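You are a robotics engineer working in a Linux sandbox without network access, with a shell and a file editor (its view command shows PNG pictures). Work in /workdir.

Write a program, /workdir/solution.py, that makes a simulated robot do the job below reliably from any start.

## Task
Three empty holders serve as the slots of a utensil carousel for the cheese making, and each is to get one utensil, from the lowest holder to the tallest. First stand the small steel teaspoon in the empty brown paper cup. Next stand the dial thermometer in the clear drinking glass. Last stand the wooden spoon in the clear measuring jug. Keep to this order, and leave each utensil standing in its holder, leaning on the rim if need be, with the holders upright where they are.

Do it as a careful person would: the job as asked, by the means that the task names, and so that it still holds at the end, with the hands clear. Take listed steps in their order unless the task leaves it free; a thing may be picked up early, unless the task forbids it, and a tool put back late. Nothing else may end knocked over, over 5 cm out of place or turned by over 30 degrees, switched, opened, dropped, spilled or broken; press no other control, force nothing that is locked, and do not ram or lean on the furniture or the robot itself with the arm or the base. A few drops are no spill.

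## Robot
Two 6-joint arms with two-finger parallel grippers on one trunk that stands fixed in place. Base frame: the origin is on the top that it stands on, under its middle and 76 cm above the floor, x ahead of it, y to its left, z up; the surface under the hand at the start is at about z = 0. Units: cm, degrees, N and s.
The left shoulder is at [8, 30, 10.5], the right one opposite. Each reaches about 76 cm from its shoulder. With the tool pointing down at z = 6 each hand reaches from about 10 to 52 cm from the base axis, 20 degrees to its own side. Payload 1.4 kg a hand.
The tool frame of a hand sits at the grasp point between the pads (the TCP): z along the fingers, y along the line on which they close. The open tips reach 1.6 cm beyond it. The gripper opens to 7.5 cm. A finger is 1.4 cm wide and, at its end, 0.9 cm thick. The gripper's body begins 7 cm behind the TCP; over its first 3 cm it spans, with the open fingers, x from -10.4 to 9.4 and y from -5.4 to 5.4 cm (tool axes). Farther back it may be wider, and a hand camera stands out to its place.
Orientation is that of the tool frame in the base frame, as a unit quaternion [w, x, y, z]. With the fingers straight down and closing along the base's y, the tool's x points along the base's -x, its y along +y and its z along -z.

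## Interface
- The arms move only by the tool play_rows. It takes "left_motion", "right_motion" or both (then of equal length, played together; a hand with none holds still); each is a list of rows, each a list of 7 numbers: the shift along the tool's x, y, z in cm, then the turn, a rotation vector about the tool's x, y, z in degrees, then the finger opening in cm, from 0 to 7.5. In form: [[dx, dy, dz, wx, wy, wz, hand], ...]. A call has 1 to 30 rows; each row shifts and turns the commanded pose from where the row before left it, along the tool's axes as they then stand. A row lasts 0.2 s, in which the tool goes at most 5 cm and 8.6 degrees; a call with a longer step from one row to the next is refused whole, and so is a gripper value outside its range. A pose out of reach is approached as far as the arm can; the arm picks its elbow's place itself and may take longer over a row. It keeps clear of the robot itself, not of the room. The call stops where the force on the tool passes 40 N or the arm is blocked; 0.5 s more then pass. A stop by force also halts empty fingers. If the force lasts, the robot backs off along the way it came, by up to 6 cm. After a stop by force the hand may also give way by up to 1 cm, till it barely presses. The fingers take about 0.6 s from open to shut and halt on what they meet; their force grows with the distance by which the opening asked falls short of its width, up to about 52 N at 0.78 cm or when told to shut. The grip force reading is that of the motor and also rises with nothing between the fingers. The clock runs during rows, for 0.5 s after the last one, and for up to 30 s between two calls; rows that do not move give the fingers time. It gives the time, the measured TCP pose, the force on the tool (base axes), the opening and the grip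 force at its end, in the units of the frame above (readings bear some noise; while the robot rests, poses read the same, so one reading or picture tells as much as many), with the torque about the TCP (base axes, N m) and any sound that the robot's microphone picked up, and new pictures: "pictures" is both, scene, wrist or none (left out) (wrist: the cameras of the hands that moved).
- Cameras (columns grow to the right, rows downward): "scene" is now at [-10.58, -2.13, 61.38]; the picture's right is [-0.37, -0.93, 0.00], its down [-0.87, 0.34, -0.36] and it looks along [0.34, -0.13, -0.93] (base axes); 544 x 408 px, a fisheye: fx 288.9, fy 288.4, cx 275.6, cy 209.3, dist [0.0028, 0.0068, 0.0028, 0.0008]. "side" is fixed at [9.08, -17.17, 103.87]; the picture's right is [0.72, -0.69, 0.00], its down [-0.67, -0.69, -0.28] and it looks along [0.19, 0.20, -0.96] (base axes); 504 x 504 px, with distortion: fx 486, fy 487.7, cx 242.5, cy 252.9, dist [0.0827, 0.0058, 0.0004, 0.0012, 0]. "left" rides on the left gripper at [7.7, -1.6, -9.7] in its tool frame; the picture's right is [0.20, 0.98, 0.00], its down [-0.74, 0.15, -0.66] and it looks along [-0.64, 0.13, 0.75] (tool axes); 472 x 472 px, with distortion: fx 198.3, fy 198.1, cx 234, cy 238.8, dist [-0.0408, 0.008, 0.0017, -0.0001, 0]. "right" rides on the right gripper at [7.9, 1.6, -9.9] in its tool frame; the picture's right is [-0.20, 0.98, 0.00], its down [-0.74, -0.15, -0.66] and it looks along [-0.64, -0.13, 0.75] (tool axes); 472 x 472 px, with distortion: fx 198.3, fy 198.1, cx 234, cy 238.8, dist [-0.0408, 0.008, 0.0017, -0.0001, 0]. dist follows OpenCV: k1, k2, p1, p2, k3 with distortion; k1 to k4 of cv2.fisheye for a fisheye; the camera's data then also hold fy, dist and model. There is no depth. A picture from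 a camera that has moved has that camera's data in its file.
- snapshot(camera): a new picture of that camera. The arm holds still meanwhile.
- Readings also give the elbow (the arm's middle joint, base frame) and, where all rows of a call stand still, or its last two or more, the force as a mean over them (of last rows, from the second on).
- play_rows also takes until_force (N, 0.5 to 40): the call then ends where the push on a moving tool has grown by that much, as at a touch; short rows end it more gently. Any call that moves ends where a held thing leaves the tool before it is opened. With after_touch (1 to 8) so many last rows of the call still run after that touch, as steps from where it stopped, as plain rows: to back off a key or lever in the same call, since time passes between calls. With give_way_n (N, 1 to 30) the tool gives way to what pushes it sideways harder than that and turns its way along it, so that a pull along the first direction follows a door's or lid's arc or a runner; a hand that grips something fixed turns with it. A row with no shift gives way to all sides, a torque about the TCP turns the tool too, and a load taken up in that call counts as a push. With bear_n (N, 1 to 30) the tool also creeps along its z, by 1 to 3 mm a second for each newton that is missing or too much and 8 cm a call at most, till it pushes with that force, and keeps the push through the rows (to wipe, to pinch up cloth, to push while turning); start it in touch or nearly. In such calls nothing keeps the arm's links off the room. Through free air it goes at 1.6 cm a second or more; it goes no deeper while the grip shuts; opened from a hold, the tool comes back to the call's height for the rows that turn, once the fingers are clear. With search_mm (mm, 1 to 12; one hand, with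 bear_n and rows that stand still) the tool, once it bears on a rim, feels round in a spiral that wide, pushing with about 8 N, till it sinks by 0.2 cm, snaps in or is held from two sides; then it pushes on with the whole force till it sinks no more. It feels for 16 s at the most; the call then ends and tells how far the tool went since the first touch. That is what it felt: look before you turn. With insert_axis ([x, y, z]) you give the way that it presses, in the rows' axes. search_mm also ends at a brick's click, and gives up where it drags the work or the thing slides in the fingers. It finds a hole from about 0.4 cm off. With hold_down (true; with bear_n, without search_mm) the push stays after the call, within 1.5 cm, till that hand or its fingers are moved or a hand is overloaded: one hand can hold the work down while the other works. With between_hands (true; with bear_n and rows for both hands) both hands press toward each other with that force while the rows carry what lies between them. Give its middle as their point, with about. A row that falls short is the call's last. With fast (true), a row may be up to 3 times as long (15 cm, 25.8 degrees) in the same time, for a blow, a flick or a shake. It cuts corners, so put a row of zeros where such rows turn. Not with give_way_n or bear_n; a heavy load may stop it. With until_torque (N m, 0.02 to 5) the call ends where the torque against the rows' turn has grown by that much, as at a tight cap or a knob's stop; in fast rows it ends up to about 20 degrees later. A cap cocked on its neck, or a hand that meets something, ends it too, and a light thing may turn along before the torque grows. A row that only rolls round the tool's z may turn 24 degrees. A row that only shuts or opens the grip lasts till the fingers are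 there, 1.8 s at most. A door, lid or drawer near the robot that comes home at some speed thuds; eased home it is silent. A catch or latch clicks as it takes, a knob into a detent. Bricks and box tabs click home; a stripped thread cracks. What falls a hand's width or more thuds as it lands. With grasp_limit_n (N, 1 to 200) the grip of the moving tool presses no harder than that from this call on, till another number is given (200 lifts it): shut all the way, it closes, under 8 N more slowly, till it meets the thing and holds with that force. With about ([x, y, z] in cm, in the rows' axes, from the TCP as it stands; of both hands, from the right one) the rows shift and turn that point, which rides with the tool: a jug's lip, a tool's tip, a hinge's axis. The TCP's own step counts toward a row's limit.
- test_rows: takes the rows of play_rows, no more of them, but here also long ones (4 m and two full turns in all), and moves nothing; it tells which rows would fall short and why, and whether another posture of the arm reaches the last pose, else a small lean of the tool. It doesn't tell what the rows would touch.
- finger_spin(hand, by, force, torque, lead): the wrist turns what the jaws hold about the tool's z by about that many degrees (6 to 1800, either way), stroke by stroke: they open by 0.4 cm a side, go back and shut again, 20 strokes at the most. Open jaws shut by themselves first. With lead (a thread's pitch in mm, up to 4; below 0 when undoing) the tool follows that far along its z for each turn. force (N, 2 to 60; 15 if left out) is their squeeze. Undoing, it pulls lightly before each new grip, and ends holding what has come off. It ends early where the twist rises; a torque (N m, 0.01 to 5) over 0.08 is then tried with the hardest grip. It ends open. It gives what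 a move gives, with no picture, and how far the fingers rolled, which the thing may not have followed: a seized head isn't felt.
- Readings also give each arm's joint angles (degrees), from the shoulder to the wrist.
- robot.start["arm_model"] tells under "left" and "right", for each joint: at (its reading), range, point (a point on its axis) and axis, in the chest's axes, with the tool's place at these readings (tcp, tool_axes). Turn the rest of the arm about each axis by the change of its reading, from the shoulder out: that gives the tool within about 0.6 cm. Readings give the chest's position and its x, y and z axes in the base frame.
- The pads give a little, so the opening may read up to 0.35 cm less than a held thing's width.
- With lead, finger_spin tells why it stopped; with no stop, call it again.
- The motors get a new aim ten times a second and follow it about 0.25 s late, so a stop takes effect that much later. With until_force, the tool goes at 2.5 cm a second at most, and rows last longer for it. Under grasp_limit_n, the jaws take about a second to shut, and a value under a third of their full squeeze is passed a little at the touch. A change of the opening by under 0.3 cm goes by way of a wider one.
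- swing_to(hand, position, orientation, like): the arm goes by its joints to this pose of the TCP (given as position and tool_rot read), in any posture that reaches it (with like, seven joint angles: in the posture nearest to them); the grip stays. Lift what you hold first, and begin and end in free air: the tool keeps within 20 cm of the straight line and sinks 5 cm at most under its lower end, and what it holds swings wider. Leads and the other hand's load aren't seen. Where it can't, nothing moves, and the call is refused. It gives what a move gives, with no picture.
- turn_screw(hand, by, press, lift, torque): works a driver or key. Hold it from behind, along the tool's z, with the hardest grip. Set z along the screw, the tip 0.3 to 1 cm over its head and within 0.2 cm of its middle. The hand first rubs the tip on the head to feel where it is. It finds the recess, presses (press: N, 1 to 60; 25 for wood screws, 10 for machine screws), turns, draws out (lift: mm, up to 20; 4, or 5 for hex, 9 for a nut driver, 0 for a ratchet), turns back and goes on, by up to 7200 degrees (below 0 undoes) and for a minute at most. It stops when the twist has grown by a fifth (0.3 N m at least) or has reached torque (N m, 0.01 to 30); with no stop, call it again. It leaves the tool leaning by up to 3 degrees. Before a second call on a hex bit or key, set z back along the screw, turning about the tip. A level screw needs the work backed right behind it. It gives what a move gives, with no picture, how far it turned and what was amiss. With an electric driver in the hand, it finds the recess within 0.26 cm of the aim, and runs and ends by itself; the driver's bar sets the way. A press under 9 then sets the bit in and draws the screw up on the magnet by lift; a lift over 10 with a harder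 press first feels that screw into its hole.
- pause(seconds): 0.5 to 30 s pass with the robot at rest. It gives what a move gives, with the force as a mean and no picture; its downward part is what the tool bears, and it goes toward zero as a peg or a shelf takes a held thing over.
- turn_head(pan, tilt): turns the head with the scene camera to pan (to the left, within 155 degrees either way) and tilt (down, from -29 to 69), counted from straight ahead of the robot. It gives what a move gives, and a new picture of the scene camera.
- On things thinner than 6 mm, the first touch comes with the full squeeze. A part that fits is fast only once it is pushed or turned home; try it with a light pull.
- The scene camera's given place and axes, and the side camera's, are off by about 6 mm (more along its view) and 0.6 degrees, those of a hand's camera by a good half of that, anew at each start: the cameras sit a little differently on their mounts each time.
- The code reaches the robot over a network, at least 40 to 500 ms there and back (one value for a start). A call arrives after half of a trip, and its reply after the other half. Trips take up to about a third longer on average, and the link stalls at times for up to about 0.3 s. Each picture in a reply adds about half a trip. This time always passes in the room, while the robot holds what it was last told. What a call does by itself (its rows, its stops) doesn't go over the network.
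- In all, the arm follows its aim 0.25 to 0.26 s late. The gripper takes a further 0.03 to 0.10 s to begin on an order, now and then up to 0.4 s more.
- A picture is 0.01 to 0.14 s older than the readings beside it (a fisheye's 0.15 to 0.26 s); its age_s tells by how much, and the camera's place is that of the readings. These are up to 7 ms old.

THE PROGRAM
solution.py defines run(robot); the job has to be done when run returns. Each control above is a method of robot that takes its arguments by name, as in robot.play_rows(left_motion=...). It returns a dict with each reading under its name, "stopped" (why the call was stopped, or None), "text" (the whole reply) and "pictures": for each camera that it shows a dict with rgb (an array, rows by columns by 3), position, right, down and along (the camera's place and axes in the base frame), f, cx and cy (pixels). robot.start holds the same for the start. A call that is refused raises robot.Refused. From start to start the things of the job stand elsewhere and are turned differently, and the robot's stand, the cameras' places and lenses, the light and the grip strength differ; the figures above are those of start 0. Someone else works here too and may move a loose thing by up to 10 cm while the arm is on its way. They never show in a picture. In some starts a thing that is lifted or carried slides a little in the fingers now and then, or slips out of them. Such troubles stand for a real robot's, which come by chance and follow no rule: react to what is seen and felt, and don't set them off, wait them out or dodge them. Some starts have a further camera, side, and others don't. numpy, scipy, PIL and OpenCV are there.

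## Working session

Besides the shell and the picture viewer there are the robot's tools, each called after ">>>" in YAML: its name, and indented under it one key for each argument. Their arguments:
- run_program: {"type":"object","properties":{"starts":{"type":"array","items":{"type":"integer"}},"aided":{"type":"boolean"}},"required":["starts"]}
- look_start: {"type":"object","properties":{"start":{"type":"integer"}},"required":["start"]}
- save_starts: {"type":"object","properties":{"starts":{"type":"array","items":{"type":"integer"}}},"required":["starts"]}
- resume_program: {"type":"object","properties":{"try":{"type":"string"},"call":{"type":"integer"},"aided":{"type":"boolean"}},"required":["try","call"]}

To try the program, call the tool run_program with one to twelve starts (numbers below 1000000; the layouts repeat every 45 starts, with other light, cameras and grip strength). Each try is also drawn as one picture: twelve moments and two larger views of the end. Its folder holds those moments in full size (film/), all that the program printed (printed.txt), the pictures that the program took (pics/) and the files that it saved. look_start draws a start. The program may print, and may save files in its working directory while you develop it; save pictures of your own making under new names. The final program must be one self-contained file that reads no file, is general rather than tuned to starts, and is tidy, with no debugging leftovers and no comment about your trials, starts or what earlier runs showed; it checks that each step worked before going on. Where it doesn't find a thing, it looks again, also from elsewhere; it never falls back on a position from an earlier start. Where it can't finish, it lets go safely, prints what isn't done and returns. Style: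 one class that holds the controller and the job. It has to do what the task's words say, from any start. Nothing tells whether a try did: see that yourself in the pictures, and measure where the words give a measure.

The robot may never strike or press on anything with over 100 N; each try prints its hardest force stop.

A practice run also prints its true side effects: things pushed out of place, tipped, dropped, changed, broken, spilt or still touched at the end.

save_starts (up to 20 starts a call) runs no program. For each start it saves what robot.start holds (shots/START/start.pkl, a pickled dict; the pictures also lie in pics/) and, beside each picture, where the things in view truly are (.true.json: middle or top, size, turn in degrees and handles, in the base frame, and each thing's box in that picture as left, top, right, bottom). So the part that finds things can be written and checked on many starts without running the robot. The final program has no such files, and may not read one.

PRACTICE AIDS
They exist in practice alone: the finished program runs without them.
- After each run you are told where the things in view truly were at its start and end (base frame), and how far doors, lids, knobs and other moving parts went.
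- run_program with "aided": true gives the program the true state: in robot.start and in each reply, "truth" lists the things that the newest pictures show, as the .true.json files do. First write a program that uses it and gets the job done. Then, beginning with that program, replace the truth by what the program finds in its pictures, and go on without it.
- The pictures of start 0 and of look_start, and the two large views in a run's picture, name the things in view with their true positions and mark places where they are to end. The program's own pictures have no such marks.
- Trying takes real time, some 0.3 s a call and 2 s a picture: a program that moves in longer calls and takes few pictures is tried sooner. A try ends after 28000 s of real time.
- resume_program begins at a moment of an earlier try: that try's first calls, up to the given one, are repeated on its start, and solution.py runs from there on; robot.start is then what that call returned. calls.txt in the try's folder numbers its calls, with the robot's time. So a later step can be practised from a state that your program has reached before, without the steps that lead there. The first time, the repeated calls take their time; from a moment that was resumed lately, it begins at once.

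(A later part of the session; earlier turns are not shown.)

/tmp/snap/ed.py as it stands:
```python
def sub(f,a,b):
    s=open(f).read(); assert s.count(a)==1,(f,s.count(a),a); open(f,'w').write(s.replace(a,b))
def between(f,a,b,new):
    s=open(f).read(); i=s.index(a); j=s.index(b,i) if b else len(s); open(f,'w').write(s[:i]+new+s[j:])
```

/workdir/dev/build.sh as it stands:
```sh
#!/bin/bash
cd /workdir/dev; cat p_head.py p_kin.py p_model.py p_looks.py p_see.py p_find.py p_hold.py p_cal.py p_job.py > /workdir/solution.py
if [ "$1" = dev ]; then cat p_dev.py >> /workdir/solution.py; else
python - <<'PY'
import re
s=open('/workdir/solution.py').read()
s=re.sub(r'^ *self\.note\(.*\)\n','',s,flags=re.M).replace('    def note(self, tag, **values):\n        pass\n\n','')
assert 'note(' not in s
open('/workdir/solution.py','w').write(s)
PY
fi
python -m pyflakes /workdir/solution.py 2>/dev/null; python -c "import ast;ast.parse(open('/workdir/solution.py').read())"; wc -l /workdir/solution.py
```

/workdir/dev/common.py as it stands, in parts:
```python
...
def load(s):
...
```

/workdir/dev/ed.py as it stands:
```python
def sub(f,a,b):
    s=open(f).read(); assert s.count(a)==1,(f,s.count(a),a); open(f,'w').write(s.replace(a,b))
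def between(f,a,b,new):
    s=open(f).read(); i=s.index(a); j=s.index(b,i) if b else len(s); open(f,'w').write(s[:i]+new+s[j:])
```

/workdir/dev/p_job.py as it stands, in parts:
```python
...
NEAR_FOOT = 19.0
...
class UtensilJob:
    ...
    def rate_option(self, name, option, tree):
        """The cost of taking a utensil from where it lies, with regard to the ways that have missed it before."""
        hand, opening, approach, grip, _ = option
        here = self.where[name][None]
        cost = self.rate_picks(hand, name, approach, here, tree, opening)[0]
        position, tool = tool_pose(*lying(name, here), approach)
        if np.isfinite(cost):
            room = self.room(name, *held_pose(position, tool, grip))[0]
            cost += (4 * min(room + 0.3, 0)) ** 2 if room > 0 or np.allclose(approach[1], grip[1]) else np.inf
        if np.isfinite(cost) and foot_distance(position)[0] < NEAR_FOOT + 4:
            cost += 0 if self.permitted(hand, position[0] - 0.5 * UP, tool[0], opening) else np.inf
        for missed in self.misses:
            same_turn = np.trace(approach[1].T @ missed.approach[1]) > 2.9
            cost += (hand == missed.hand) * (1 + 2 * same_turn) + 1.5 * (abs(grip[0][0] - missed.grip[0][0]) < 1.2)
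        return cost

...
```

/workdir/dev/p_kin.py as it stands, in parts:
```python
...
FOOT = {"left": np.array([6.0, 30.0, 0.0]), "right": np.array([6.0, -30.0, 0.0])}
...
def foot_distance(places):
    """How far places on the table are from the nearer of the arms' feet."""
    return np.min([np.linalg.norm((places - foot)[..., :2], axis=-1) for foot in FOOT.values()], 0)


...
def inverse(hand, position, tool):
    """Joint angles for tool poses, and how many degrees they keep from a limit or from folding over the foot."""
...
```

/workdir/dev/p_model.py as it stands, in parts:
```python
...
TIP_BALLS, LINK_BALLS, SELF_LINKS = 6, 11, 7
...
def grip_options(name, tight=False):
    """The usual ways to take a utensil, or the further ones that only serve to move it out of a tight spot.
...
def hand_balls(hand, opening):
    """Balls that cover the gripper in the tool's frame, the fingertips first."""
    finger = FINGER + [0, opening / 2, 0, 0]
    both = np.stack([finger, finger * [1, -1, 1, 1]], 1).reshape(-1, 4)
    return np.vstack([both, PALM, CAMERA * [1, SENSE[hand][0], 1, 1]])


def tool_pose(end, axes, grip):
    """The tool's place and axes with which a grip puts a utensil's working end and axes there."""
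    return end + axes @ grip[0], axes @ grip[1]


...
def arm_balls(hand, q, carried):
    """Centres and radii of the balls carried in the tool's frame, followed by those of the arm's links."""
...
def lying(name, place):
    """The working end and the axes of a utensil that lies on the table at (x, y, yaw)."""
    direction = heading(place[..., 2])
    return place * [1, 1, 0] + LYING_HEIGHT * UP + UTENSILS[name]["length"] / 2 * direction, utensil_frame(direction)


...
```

```bash
cd /workdir/dev; cat > q11.py <<'EOF'
from an import *
out,texts=pickle.load(open('/workdir/runs/035_start0/probe.pkl','rb'))
name='teaspoon'; options = grip_options(name) + grip_options(name, True)
D=[]
for place,n,res in out:
    for k,c,ok in res:
        o=options[k]; p,t=tool_pose(*lying(name,place),o.approach)
        q=inverse(o.hand,p,t)[0]; cen,r=arm_balls(o.hand,q,hand_balls(o.hand,o.opening))
        d=(np.linalg.norm((cen[:-LINK_BALLS+3]-FOOT['right'])[:,:2],axis=1)-r[:-LINK_BALLS+3]).min()
        D.append((foot_distance(p),d,ok,c))
D=np.array(D)
for j in (0,1):
    print([ (lo,int(((D[:,j]>=lo)&(D[:,j]<lo+1)&(D[:,2]==0)).sum()),int(((D[:,j]>=lo)&(D[:,j]<lo+1)).sum())) for lo in range(3,24)])
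EOF
head -12 an.py; python q11.py
```

```text
from data import *
np.set_printoptions(precision=1,suppress=True,linewidth=220)
def TT(e): return {t['name']:t for t in e['now'].get('truth',[])}
def ends(t):
    L=UTENSILS[t['name']]['length']; span=t['foot_top_z'][1]-t['foot_top_z'][0]
    s=np.clip((span-{'teaspoon':1.0,'dial thermometer':0.5,'wooden spoon':0.6}[t['name']])/L,0,1); d=np.r_[np.sqrt(1-s*s)*heading(t['yaw'])[:2],-s]
    return np.array(t['centre'])+d*L/2,d
def pose(now,h):
    w,x,y,z=now[h+'_tool_rot']; return np.array(now[h+'_position']),Rotation.from_quat([x,y,z,w]).as_matrix()
def load_log(r): return pickle.load(open(glob.glob(f'/workdir/runs/*{r}/log.pkl')[-1] if '_' in r else sorted(glob.glob(f'/workdir/runs/*_start{r}/log.pkl'))[-1],'rb'))
if __name__=='__main__':
    L=load_log(sys.argv[1]); lo,hi=(float(a) for a in (sys.argv[2:4] or (0,1e9))); o=''
[(3, 0, 0), (4, 0, 0), (5, 0, 0), (6, 0, 0), (7, 0, 0), (8, 0, 1), (9, 8, 8), (10, 18, 21), (11, 40, 46), (12, 60, 62), (13, 42, 45), (14, 28, 29), (15, 7, 10), (16, 5, 10), (17, 1, 7), (18, 0, 2), (19, 0, 3), (20, 0, 3), (21, 0, 0), (22, 0, 0), (23, 0, 0)]
[(3, 5, 5), (4, 28, 28), (5, 46, 46), (6, 49, 57), (7, 32, 41), (8, 34, 39), (9, 10, 15), (10, 0, 3), (11, 3, 8), (12, 0, 2), (13, 0, 1), (14, 0, 0), (15, 0, 0), (16, 0, 0), (17, 0, 0), (18, 0, 0), (19, 0, 0), (20, 0, 0), (21, 0, 0), (22, 0, 0), (23, 0, 0)]
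```

```bash
cd /workdir/dev; python - <<'EOF'
from ed import *
f='p_job.py'
sub(f,'if np.isfinite(cost) and foot_distance(position)[0] < NEAR_FOOT + 4:','if np.isfinite(cost) and (self.misses or foot_distance(position)[0] < NEAR_FOOT):')
EOF
./build.sh dev
```

```text
1399 /workdir/solution.py
```

>>> run_program:
  starts: [143,144,148,149,150,142,147,152,153,154]
  aided: true

```text
start 143: the program ran to its end; ended at 281 s after 118 calls; force stops 0; side effects: none; picture: runs/036_start143/film.png
truly, at the start (base frame, cm): teaspoon middle [22.5, -23.9, 0.7], turned 9.0 degrees; paper cup middle [37.0, -18.0, 4.0], turned -90.0 degrees; dial thermometer middle [38.5, -0.4, 0.6], turned -90.0 degrees; drinking glass middle [53.1, -9.0, 5.6], turned 86.0 degrees; wooden spoon middle [20.8, 2.2, 0.8], turned 129.0 degrees; measuring jug middle [42.8, 24.1, 7.3], turned -1.0 degrees; paper cup of salt middle [38.1, -34.7, 4.0], turned 10.0 degrees; ricotta basket middle [52.0, 38.5, 3.6], turned -90.0 degrees; dough scraper middle [52.7, -27.4, 0.6], turned 90.0 degrees; dough scraper middle [51.1, -23.2, 0.9], turned -93.0 degrees; hob plus button middle [45.6, -52.7, 3.8], slid to -0.0 (shut 0.0, open 0.2); steel dish middle [32.7, -51.5, 1.6], turned -90.0 degrees; hob minus button middle [49.6, -52.7, 3.8], slid to -0.0 (shut 0.0, open 0.2); ladle middle [31.5, 62.0, 4.4], turned -88.0 degrees; ricotta basket middle [65.0, 39.0, 3.6], turned -73.0 degrees; egg middle [71.1, -36.5, 3.3], turned 23.0 degrees
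truly, at the end (base frame, cm): teaspoon middle [38.2, -17.4, 5.6], turned -126.0 degrees; paper cup middle [37.0, -18.0, 4.0], turned -90.0 degrees; dial thermometer middle [51.7, -5.5, 11.1], turned -70.0 degrees; drinking glass middle [53.2, -9.1, 5.6], turned 86.0 degrees; wooden spoon middle [42.8, 20.6, 12.9], turned 108.0 degrees; measuring jug middle [42.8, 24.1, 7.3], turned -1.0 degrees
truly, parts that move: hob plus button slides from 0 (shut) to 2 (open) mm: -0 at the start, -0 to -0 on the way, -0 at the end; hob minus button slides from 0 (shut) to 2 (open) mm: -0 at the start, -0 to -0 on the way, -0 at the end
clock 280.3 cpu 79

start 144: the program ran to its end; ended at 364 s after 211 calls; force stops 0; side effects: none; picture: runs/036_start144/film.png
truly, at the start (base frame, cm): teaspoon middle [13.0, -13.5, 0.7], turned -150.0 degrees; paper cup middle [30.9, -20.1, 4.0], turned -94.0 degrees; dial thermometer middle [28.2, 13.5, 0.6], turned 104.0 degrees; drinking glass middle [45.9, -8.3, 5.6], turned -160.0 degrees; wooden spoon middle [17.5, 14.7, 0.8], turned -90.0 degrees; measuring jug middle [43.8, 8.5, 7.3], turned 90.0 degrees; ricotta basket middle [47.0, 33.5, 3.6], turned -90.0 degrees; dough scraper middle [46.1, -28.2, 0.9], turned -93.0 degrees; dough scraper middle [47.7, -32.4, 0.6], turned 90.0 degrees; paper cup of salt middle [33.1, -39.7, 4.0], turned 10.0 degrees; ricotta basket middle [60.0, 34.0, 3.6], turned -73.0 degrees; ladle middle [26.5, 57.0, 4.4], turned -88.0 degrees; hob plus button middle [40.6, -57.7, 3.8], slid to -0.0 (shut 0.0, open 0.2); colander middle [52.0, 55.0, 6.3], turned -70.0 degrees; hob minus button middle [44.6, -57.7, 3.8], slid to -0.0 (shut 0.0, open 0.2); steel dish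 middle [27.7, -56.5, 1.6], turned -90.0 degrees
truly, at the end (base frame, cm): teaspoon middle [31.5, -19.0, 5.6], turned -122.0 degrees; paper cup middle [30.9, -20.1, 4.0], turned -94.0 degrees; dial thermometer middle [46.6, -12.1, 11.2], turned 101.0 degrees; drinking glass middle [45.9, -8.3, 5.6], turned -160.0 degrees; wooden spoon middle [44.0, 2.5, 12.5], turned 85.0 degrees; measuring jug middle [43.8, 8.5, 7.3], turned 90.0 degrees
truly, parts that move: hob plus button slides from 0 (shut) to 2 (open) mm: -0 at the start, -0 to -0 on the way, -0 at the end; hob minus button slides from 0 (shut) to 2 (open) mm: -0 at the start, -0 to -0 on the way, -0 at the end; hob power button slides from 0 (shut) to 2 (open) mm: -0 at the start, -0 to -0 on the way, -0 at the end
clock 363.2 cpu 101

start 148: the program ran to its end; ended at 382 s after 177 calls; force stops 0; side effects: none; picture: runs/036_start148/film.png
truly, at the start (base frame, cm): teaspoon middle [21.7, -4.5, 0.7], turned -178.0 degrees; paper cup middle [37.0, -13.0, 4.0], turned -90.0 degrees; dial thermometer middle [38.5, 4.6, 0.6], turned -90.0 degrees; drinking glass middle [52.9, -2.2, 5.6], turned 9.0 degrees; wooden spoon middle [21.5, 17.9, 0.8], turned 105.0 degrees; measuring jug middle [48.0, 18.5, 7.3], turned -90.0 degrees; paper cup of salt middle [38.1, -29.7, 4.0], turned 10.0 degrees; dough scraper middle [52.7, -22.4, 0.6], turned 90.0 degrees; hob plus button middle [45.6, -47.7, 3.8], slid to -0.0 (shut 0.0, open 0.2); steel dish middle [32.7, -46.5, 1.6], turned -90.0 degrees; hob minus button middle [49.6, -47.7, 3.8], slid to -0.0 (shut 0.0, open 0.2); dough scraper middle [51.1, -18.2, 0.9], turned -93.0 degrees; ricotta basket middle [52.0, 43.5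, 3.6], turned -90.0 degrees; skimmer middle [33.8, -59.6, 2.0], turned -86.0 degrees; ladle middle [31.5, 67.0, 4.4], turned -88.0 degrees; hob power button middle [64.0, -47.7, 3.8], slid to -0.0 (shut 0.0, open 0.2)
truly, at the end (base frame, cm): teaspoon middle [37.1, -14.6, 5.2], turned 85.0 degrees; paper cup middle [37.1, -13.1, 4.0], turned -92.0 degrees; dial thermometer middle [55.9, 0.5, 11.1], turned -139.0 degrees; drinking glass middle [52.9, -2.2, 5.6], turned 9.0 degrees; wooden spoon middle [48.4, 16.2, 12.9], turned 91.0 degrees; measuring jug middle [48.0, 18.6, 7.3], turned -90.0 degrees
truly, parts that move: hob plus button slides from 0 (shut) to 2 (open) mm: -0 at the start, -0 to -0 on the way, -0 at the end; hob minus button slides from 0 (shut) to 2 (open) mm: -0 at the start, -0 to -0 on the way, -0 at the end; hob power button slides from 0 (shut) to 2 (open) mm: -0 at the start, -0 to -0 on the way, -0 at the end
STOP 55.9  teaspoon 3.39
STOP 94.7  teaspoon 3.4
clock 381.5 cpu 115

start 149: the program ran to its end; ended at 478 s after 271 calls; force stops 0; side effects: none; picture: runs/036_start149/film.png
truly, at the start (base frame, cm): teaspoon middle [24.0, -17.6, 0.7], turned -127.0 degrees; paper cup middle [37.0, -13.0, 4.0], turned -90.0 degrees; dial thermometer middle [38.5, 4.6, 0.6], turned -90.0 degrees; drinking glass middle [51.8, 0.1, 5.6], turned -122.0 degrees; wooden spoon middle [20.9, 11.5, 0.8], turned -36.0 degrees; measuring jug middle [48.0, 18.5, 7.3], turned -90.0 degrees; paper cup of salt middle [38.1, -29.7, 4.0], turned 10.0 degrees; dough scraper middle [52.7, -22.4, 0.6], turned 90.0 degrees; hob plus button middle [45.6, -47.7, 3.8], slid to -0.0 (shut 0.0, open 0.2); steel dish middle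 [32.7, -46.5, 1.6], turned -90.0 degrees; hob minus button middle [49.6, -47.7, 3.8], slid to -0.0 (shut 0.0, open 0.2); dough scraper middle [51.1, -18.2, 0.9], turned -93.0 degrees; ricotta basket middle [52.0, 43.5, 3.6], turned -90.0 degrees; skimmer middle [33.8, -59.6, 2.0], turned -86.0 degrees; ladle middle [31.5, 67.0, 4.4], turned -88.0 degrees; hob power button middle [64.0, -47.7, 3.8], slid to -0.0 (shut 0.0, open 0.2)
truly, at the end (base frame, cm): teaspoon middle [38.0, -11.9, 5.6], turned -102.0 degrees; paper cup middle [37.0, -13.0, 4.0], turned -90.0 degrees; dial thermometer middle [55.2, -2.1, 11.1], turned 150.0 degrees; drinking glass middle [51.8, 0.1, 5.6], turned -122.0 degrees; wooden spoon middle [47.6, 16.3, 12.9], turned 79.0 degrees; measuring jug middle [48.0, 18.6, 7.3], turned -90.0 degrees
truly, parts that move: hob plus button slides from 0 (shut) to 2 (open) mm: -0 at the start, -0 to -0 on the way, -0 at the end; hob minus button slides from 0 (shut) to 2 (open) mm: -0 at the start, -0 to -0 on the way, -0 at the end; hob power button slides from 0 (shut) to 2 (open) mm: -0 at the start, -0 to -0 on the way, -0 at the end
disturbed 45.3 ['pape', 'drin', 'meas', 'teas'] [0.2  0.03 0.01 0.74]
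clock 478.1 cpu 144

start 150: the program ran to its end; ended at 280 s after 158 calls; force stops 0; side effects: none; picture: runs/036_start150/film.png
truly, at the start (base frame, cm): teaspoon middle [20.5, -0.2, 0.7], turned -175.0 degrees; paper cup middle [37.0, -13.0, 4.0], turned -90.0 degrees; dial thermometer middle [38.5, 4.6, 0.6], turned -90.0 degrees; drinking glass middle [52.8, 2.1, 5.6], turned -89.0 degrees; wooden spoon middle [19.1, 15.2, 0.8], turned -25.0 degrees; measuring jug middle [48.0, 18.5, 7.3], turned -90.0 degrees; paper cup of salt middle [38.1, -29.7, 4.0], turned 10.0 degrees; dough scraper middle [52.7, -22.4, 0.6], turned 90.0 degrees; hob plus button middle [45.6, -47.7, 3.8], slid to -0.0 (shut 0.0, open 0.2); steel dish middle [32.7, -46.5, 1.6], turned -90.0 degrees; hob minus button middle [49.6, -47.7, 3.8], slid to -0.0 (shut 0.0, open 0.2); dough scraper middle [51.1, -18.2, 0.9], turned -93.0 degrees; ricotta basket middle [52.0, 43.5, 3.6], turned -90.0 degrees; skimmer middle [33.8, -59.6, 2.0], turned -86.0 degrees; ladle middle [31.5, 67.0, 4.4], turned -88.0 degrees; paper cup of eggs middle [73.3, -32.8, 3.7], turned -70.0 degrees
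truly, at the end (base frame, cm): teaspoon middle [37.7, -11.7, 5.6], turned -85.0 degrees; paper cup middle [37.0, -13.0, 4.0], turned -90.0 degrees; dial thermometer middle [50.2, 4.3, 11.1], turned -43.0 degrees; drinking glass middle [53.1, 1.7, 5.6], turned -90.0 degrees; wooden spoon middle [54.9, 20.2, 12.9], turned 92.0 degrees; measuring jug middle [54.7, 22.5, 7.3], turned -91.0 degrees
truly, parts that move: hob plus button slides from 0 (shut) to 2 (open) mm: -0 at the start, -0 to -0 on the way, -0 at the end; hob minus button slides from 0 (shut) to 2 (open) mm: -0 at the start, -0 to -0 on the way, -0 at the end; hob power button slides from 0 (shut) to 2 (open) mm: -0 at the start, -0 to -0 on the way, -0 at the end
disturbed 91.5 ['pape', 'drin', 'meas', 'dial'] [ 0.06  0.11  1.12 -0.02]
clock 280.0 cpu 90

start 142: the program ran to its end; ended at 356 s after 170 calls; force stops 0; side effects: none; picture: runs/036_start142/film.png
truly, at the start (base frame, cm): teaspoon middle [21.4, -19.1, 0.7], turned -87.0 degrees; paper cup middle [32.9, -20.0, 4.0], turned -74.0 degrees; dial thermometer middle [36.8, 3.9, 0.6], turned -98.0 degrees; drinking glass middle [49.4, -3.1, 5.6], turned -17.0 degrees; wooden spoon middle [15.9, 13.8, 0.8], turned 163.0 degrees; measuring jug middle [49.9, 14.0, 7.3], turned -91.0 degrees; paper cup of salt middle [38.1, -34.7, 4.0], turned 10.0 degrees; dough scraper middle [52.7, -27.4, 0.6], turned 90.0 degrees; ricotta basket middle [52.0, 38.5, 3.6], turned -90.0 degrees; dough scraper middle [51.1, -23.2, 0.9], turned -93.0 degrees; hob plus button middle [45.6, -52.7, 3.8], slid to -0.0 (shut 0.0, open 0.2); steel dish middle [32.7, -51.5, 1.6], turned -90.0 degrees; hob minus button middle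 [49.6, -52.7, 3.8], slid to -0.0 (shut 0.0, open 0.2); ladle middle [31.5, 62.0, 4.4], turned -88.0 degrees; ricotta basket middle [65.0, 39.0, 3.6], turned -73.0 degrees; egg middle [71.1, -36.5, 3.3], turned 23.0 degrees
truly, at the end (base frame, cm): teaspoon middle [33.4, -18.9, 5.6], turned -123.0 degrees; paper cup middle [32.9, -20.0, 4.0], turned -73.0 degrees; dial thermometer middle [53.3, -3.6, 11.1], turned 172.0 degrees; drinking glass middle [49.4, -3.1, 5.6], turned -17.0 degrees; wooden spoon middle [49.9, 11.6, 12.9], turned 85.0 degrees; measuring jug middle [49.9, 14.1, 7.3], turned -90.0 degrees
truly, parts that move: hob plus button slides from 0 (shut) to 2 (open) mm: -0 at the start, -0 to -0 on the way, -0 at the end; hob minus button slides from 0 (shut) to 2 (open) mm: -0 at the start, -0 to -0 on the way, -0 at the end
STOP 118.8  dial thermometer 3.4
STOP 287.2  wooden spoon 4.02
clock 356.2 cpu 116

start 147: the program ran to its end; ended at 199 s after 86 calls; force stops 0; side effects: none; picture: runs/036_start147/film.png
truly, at the start (base frame, cm): teaspoon middle [20.3, -16.3, 0.7], turned -35.0 degrees; paper cup middle [37.0, -13.0, 4.0], turned -90.0 degrees; dial thermometer middle [37.4, 25.4, 0.6], turned 83.0 degrees; drinking glass middle [53.5, 0.2, 5.6], turned -116.0 degrees; wooden spoon middle [24.3, 16.4, 0.8], turned -106.0 degrees; measuring jug middle [52.5, 21.5, 7.3], turned 89.0 degrees; paper cup of salt middle [38.1, -29.7, 4.0], turned 10.0 degrees; dough scraper middle [52.7, -22.4, 0.6], turned 90.0 degrees; hob plus button middle [45.6, -47.7, 3.8], slid to -0.0 (shut 0.0, open 0.2); ricotta basket middle [52.0, 43.5, 3.6], turned -90.0 degrees; steel dish middle [32.7, -46.5, 1.6],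 turned -90.0 degrees; hob minus button middle [49.6, -47.7, 3.8], slid to -0.0 (shut 0.0, open 0.2); dough scraper middle [51.1, -18.2, 0.9], turned -93.0 degrees; ricotta basket middle [65.0, 44.0, 3.6], turned -73.0 degrees; skimmer middle [33.8, -59.6, 2.0], turned -86.0 degrees; hob power button middle [64.0, -47.7, 3.8], slid to -0.0 (shut 0.0, open 0.2)
truly, at the end (base frame, cm): teaspoon middle [37.4, -11.8, 5.6], turned -118.0 degrees; paper cup middle [37.0, -13.0, 4.0], turned -90.0 degrees; dial thermometer middle [52.8, -3.6, 11.2], turned 75.0 degrees; drinking glass middle [53.6, 0.3, 5.6], turned -116.0 degrees; wooden spoon middle [52.2, 15.4, 12.6], turned 101.0 degrees; measuring jug middle [52.5, 21.5, 7.3], turned 90.0 degrees
truly, parts that move: hob plus button slides from 0 (shut) to 2 (open) mm: -0 at the start, -0 to -0 on the way, -0 at the end; hob minus button slides from 0 (shut) to 2 (open) mm: -0 at the start, -0 to -0 on the way, -0 at the end; hob power button slides from 0 (shut) to 2 (open) mm: -0 at the start, -0 to -0 on the way, -0 at the end
clock 199.0 cpu 58

start 152: the program ran to its end; ended at 307 s after 166 calls; force stops 0; side effects: none; picture: runs/036_start152/film.png
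truly, at the start (base frame, cm): teaspoon middle [17.5, -14.6, 0.7], turned -98.0 degrees; paper cup middle [37.0, -13.0, 4.0], turned -90.0 degrees; dial thermometer middle [38.5, 4.6, 0.6], turned -90.0 degrees; drinking glass middle [50.4, -3.0, 5.6], turned -73.0 degrees; wooden spoon middle [17.8, 9.5, 0.8], turned -92.0 degrees; measuring jug middle [50.5, 23.3, 7.3], turned -79.0 degrees; paper cup of salt middle [38.1, -29.7, 4.0], turned 10.0 degrees; dough scraper middle [52.7, -22.4, 0.6], turned 90.0 degrees; hob plus button middle [45.6, -47.7, 3.8], slid to -0.0 (shut 0.0, open 0.2); steel dish middle [32.7, -46.5, 1.6], turned -90.0 degrees; hob minus button middle [49.6, -47.7, 3.8], slid to -0.0 (shut 0.0, open 0.2); dough scraper middle [51.1, -18.2, 0.9], turned -93.0 degrees; ricotta basket middle [52.0, 43.5, 3.6], turned -90.0 degrees; skimmer middle [33.8, -59.6, 2.0], turned -86.0 degrees; hob power button middle [64.0, -47.7, 3.8], slid to -0.0 (shut 0.0, open 0.2); egg middle [71.1, -31.5, 3.3], turned 23.0 degrees
truly, at the end (base frame, cm): teaspoon middle [37.7, -11.9, 5.6], turned -112.0 degrees; paper cup middle [37.0, -13.0, 4.0], turned -90.0 degrees; dial thermometer middle [46.4, -3.0, 11.1], turned -1.0 degrees; drinking glass middle [50.4, -3.0, 5.6], turned -73.0 degrees; wooden spoon middle [49.4, 19.7, 14.8], turned 80.0 degrees; measuring jug middle [50.5, 23.3, 7.3], turned -79.0 degrees
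truly, parts that move: hob plus button slides from 0 (shut) to 2 (open) mm: -0 at the start, -0 to -0 on the way, -0 at the end; hob minus button slides from 0 (shut) to 2 (open) mm: -0 at the start, -0 to -0 on the way, -0 at the end; hob power button slides from 0 (shut) to 2 (open) mm: -0 at the start, -0 to -0 on the way, -0 at the end
disturbed 43.3 ['pape', 'drin', 'meas', 'teas'] [0.1  0.03 0.03 0.61]
STOP 121.4  teaspoon 3.4
clock 306.6 cpu 91

start 153: the program ran to its end; ended at 238 s after 108 calls; force stops 0; side effects: none; picture: runs/036_start153/film.png
truly, at the start (base frame, cm): teaspoon middle [22.4, -30.1, 0.7], turned 59.0 degrees; paper cup middle [37.0, -23.0, 4.0], turned -90.0 degrees; dial thermometer middle [31.8, 19.8, 0.6], turned 83.0 degrees; drinking glass middle [44.8, -8.6, 5.6], turned -60.0 degrees; wooden spoon middle [17.8, 9.4, 0.8], turned 109.0 degrees; measuring jug middle [48.1, 15.0, 7.3], turned -154.0 degrees; paper cup of salt middle [38.1, -39.7, 4.0], turned 10.0 degrees; ricotta basket middle [52.0, 33.5, 3.6], turned -90.0 degrees; dough scraper middle [51.1, -28.2, 0.9], turned -93.0 degrees; dough scraper middle [52.7, -32.4, 0.6], turned 90.0 degrees; ladle middle [31.5, 57.0, 4.4], turned -88.0 degrees; ricotta basket middle [65.0, 34.0, 3.6], turned -73.0 degrees; hob plus button middle [45.6, -57.7, 3.8], slid to -0.0 (shut 0.0, open 0.2); steel dish middle [32.7, -56.5, 1.6], turned -90.0 degrees; hob minus button middle [49.6, -57.7, 3.8], slid to -0.0 (shut 0.0, open 0.2); colander middle [57.0, 55.0, 6.3], turned -70.0 degrees
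truly, at the end (base frame, cm): teaspoon middle [38.1, -21.6, 5.7], turned -143.0 degrees; paper cup middle [37.0, -23.0, 4.0], turned -90.0 degrees; dial thermometer middle [45.1, -12.6, 11.1], turned 97.0 degrees; drinking glass middle [44.8, -8.6, 5.6], turned -59.0 degrees; wooden spoon middle [51.0, 12.1, 13.0], turned 107.0 degrees; measuring jug middle [48.1, 15.0, 7.3], turned -154.0 degrees
truly, parts that move: hob plus button slides from 0 (shut) to 2 (open) mm: -0 at the start, -0 to -0 on the way, -0 at the end; hob minus button slides from 0 (shut) to 2 (open) mm: -0 at the start, -0 to -0 on the way, -0 at the end; hob power button slides from 0 (shut) to 2 (open) mm: -0 at the start, -0 to -0 on the way, -0 at the end
clock 237.5 cpu 67

start 154: the program ran to its end; ended at 199 s after 113 calls; force stops 0; side effects: none; picture: runs/036_start154/film.png
truly, at the start (base frame, cm): teaspoon middle [21.0, -5.0, 0.7], turned -140.0 degrees; paper cup middle [32.0, -18.0, 4.0], turned -90.0 degrees; dial thermometer middle [33.5, -0.4, 0.6], turned -90.0 degrees; drinking glass middle [48.6, -9.5, 5.6], turned -94.0 degrees; wooden spoon middle [11.2, 12.4, 0.8], turned 173.0 degrees; measuring jug middle [45.1, 23.2, 7.3], turned 175.0 degrees; paper cup of salt middle [33.1, -34.7, 4.0], turned 10.0 degrees; dough scraper middle [47.7, -27.4, 0.6], turned 90.0 degrees; dough scraper middle [46.1, -23.2, 0.9], turned -93.0 degrees; ricotta basket middle [47.0, 38.5, 3.6], turned -90.0 degrees; hob plus button middle [40.6, -52.7, 3.8], slid to -0.0 (shut 0.0, open 0.2); hob minus button middle [44.6, -52.7, 3.8], slid to -0.0 (shut 0.0, open 0.2); ladle middle [26.5, 62.0, 4.4], turned -88.0 degrees; steel dish middle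 [27.7, -51.5, 1.6], turned -90.0 degrees; egg middle [66.1, -36.5, 3.3], turned 23.0 degrees; paper cup of eggs middle [68.3, -37.8, 3.7], turned -70.0 degrees
truly, at the end (base frame, cm): teaspoon middle [31.7, -19.2, 5.6], turned 66.0 degrees; paper cup middle [32.0, -18.0, 4.0], turned -90.0 degrees; dial thermometer middle [52.4, -10.7, 11.1], turned 165.0 degrees; drinking glass middle [48.6, -9.5, 5.6], turned -94.0 degrees; wooden spoon middle [46.4, 19.3, 12.9], turned 81.0 degrees; measuring jug middle [45.1, 23.3, 7.3], turned 175.0 degrees
truly, parts that move: hob plus button slides from 0 (shut) to 2 (open) mm: -0 at the start, -0 to -0 on the way, -0 at the end; hob minus button slides from 0 (shut) to 2 (open) mm: -0 at the start, -0 to -0 on the way, -0 at the end; dial turns from 0 (shut) to 355 (open) degrees: 0 at the start, 0 to 0 on the way, 0 at the end
clock 199.0 cpu 59
```

```bash
cd /workdir/dev; for f in p_head p_kin p_model p_looks p_see p_find p_hold p_cal p_job; do awk -v f=$f 'length>120{print f":"NR":"$0}' $f.py; done
```

```text
p_model:10:        length=14.0, balance=5.5, opening=3.4, squeeze=15, held=(0.06, 1.3), leans=(24, 33), slack=3.4, drop=1.6, seat=0.0,
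p_model:14:        length=24.5, balance=18.0, opening=3.4, squeeze=200, held=(0.08, 0.6), leans=(31, 33), slack=1.75, drop=0.0, seat=1.5,
p_model:16:        grips=[(17.3, 0.0), (16.0, 0.3), (14.0, 1.5), (12.0, 3.0)], shaft=(1.5, 18.0), bulge=(19.8, 1.2), contrast=0.12),
p_model:18:        length=29.9, balance=12.0, opening=4.0, squeeze=200, held=(0.7, 1.5), leans=(14, 22), slack=2.5, drop=0.9, seat=0.0,
p_model:20:        grips=[(18.5, 0.0), (21.5, 0.5), (25.0, 1.5), (16.0, 0.8), (12.5, 2.0)], shaft=(10.0, 28.5), bulge=(7.0, 1.6), contrast=0.22),
p_model:153:    return (centre + (spec["foot"] + (spec["rim"] - spec["foot"]) * rise) * ring + spec["height"] * rise * UP).reshape(-1, 3)
p_model:193:    balls = [(0, 0, 1.5, 4.7), (0, 0, 5.5, 3.7), (-15, 0, 62, 10)] + [(2.4 - 0.3 * z, 0, z, 2.5) for z in range(9, 55, 3)]
p_see:41:    return dict(picture, rgb=cv2.resize(picture["rgb"], None, fx=factor, fy=factor, interpolation=cv2.INTER_AREA), **lens)
p_see:95:    return dict(view, shown=view["shown"] * shown, lines=view["lines"] * shown[..., None], tones=view["tones"] * shown[..., None])
p_see:118:        shadows = cv2.medianBlur(np.uint8(np.clip(128.5 + 100 * change * shown[..., None], 0, 255)), 35) / np.float32(100) - 1.28
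p_find:20:    edge, inner, outer = (np.digitize(spec["length"] / 2 - points.real, borders) for points in (outline, inside, beside))
p_find:21:    return [(outline[edge == part], np.degrees(np.angle(steps[edge == part])), inside[inner == part], beside[outer == part])
p_find:36:        edge, cooler = np.moveaxis([line_cues(view, grid - d, grid + d) for d in 0.1 * heading(np.arange(12) * 15)], 1, 0)
p_find:39:                      weights[2] * yellow + weights[3] * light, weights[4] * np.clip(np.abs(cool) - 0.05, 0, 0.5), *pattern))
p_hold:7:        return part * (spec["foot"] + (spec["rim"] - spec["foot"]) * rise) * heading(angles) + spec["height"] * rise * UP
p_hold:24:    misfit = [np.minimum(np.abs(sample(view["tones"], project(view, centres[:, None] + points @ axes))[..., 0] - tone), 0.5).mean(1)
p_hold:105:    """For poses of a utensil: the apparent length (cm) over which a new rod shows there, less that over which none does."""
p_hold:122:        cloud = np.vstack([best, random.choice(best, 800) + random.normal(0, np.multiply(scale, spread), (800, len(spread)))])
p_hold:155:        return leaning(holder, numbers[:, 2], foothold / np.maximum(np.abs(foothold) / (HOLDERS[holder]["foot"] - 0.5), 1))
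p_cal:17:    fits = np.array([np.sum(line_cues(view, shifts + outline[:, :-1].reshape(-1, 3), shifts + outline[:, 1:].reshape(-1, 3)), 0)
p_job:74:        return np.vstack([self.stand] + [self.surface(name) for name in [*self.where, *self.standing] if name != without])
p_job:83:        return map_coordinates(self.clutter, np.moveaxis(centres - CLUTTER_CORNER, -1, 0), order=1, mode="nearest") - radii
p_job:138:        """The cost of the best way into a utensil's holder, the axes of the utensil, and its working end above and inside."""
p_job:168:        gaps += [np.linalg.norm((centres - self.where[holder])[..., :2], axis=-1) - spec["rim"] for holder, spec in HOLDERS.items()]
p_job:206:        setting = np.array([cost + self.best_insertion(hand, name, grip, trees[hand])[0] for hand, *_, grip, cost in options])
p_job:218:            there = np.array([self.rate_picks(options[k].hand, name, options[k].grip, places, trees[options[k].hand]) for k in useful])
p_job:301:            self.now = self.robot.play_rows(**{hand + "_motion": np.asarray(rows[first:first + 30]).tolist()}, **options)
p_job:358:        balls += [arm_balls(hand, self.joints(hand), hand_balls(hand, self.now[hand + "_grip_width"])) for hand in HANDS]
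p_job:407:                score, place = locate_utensil(without(view, map(self.surface, others)), name, self.where["drinking glass"])
p_job:483:        score, seen = match_utensil(self.wrist_view(hand), name, around(place, 3.0), place[2] + np.arange(-10, 10.1), 0.15, 0.0)
```

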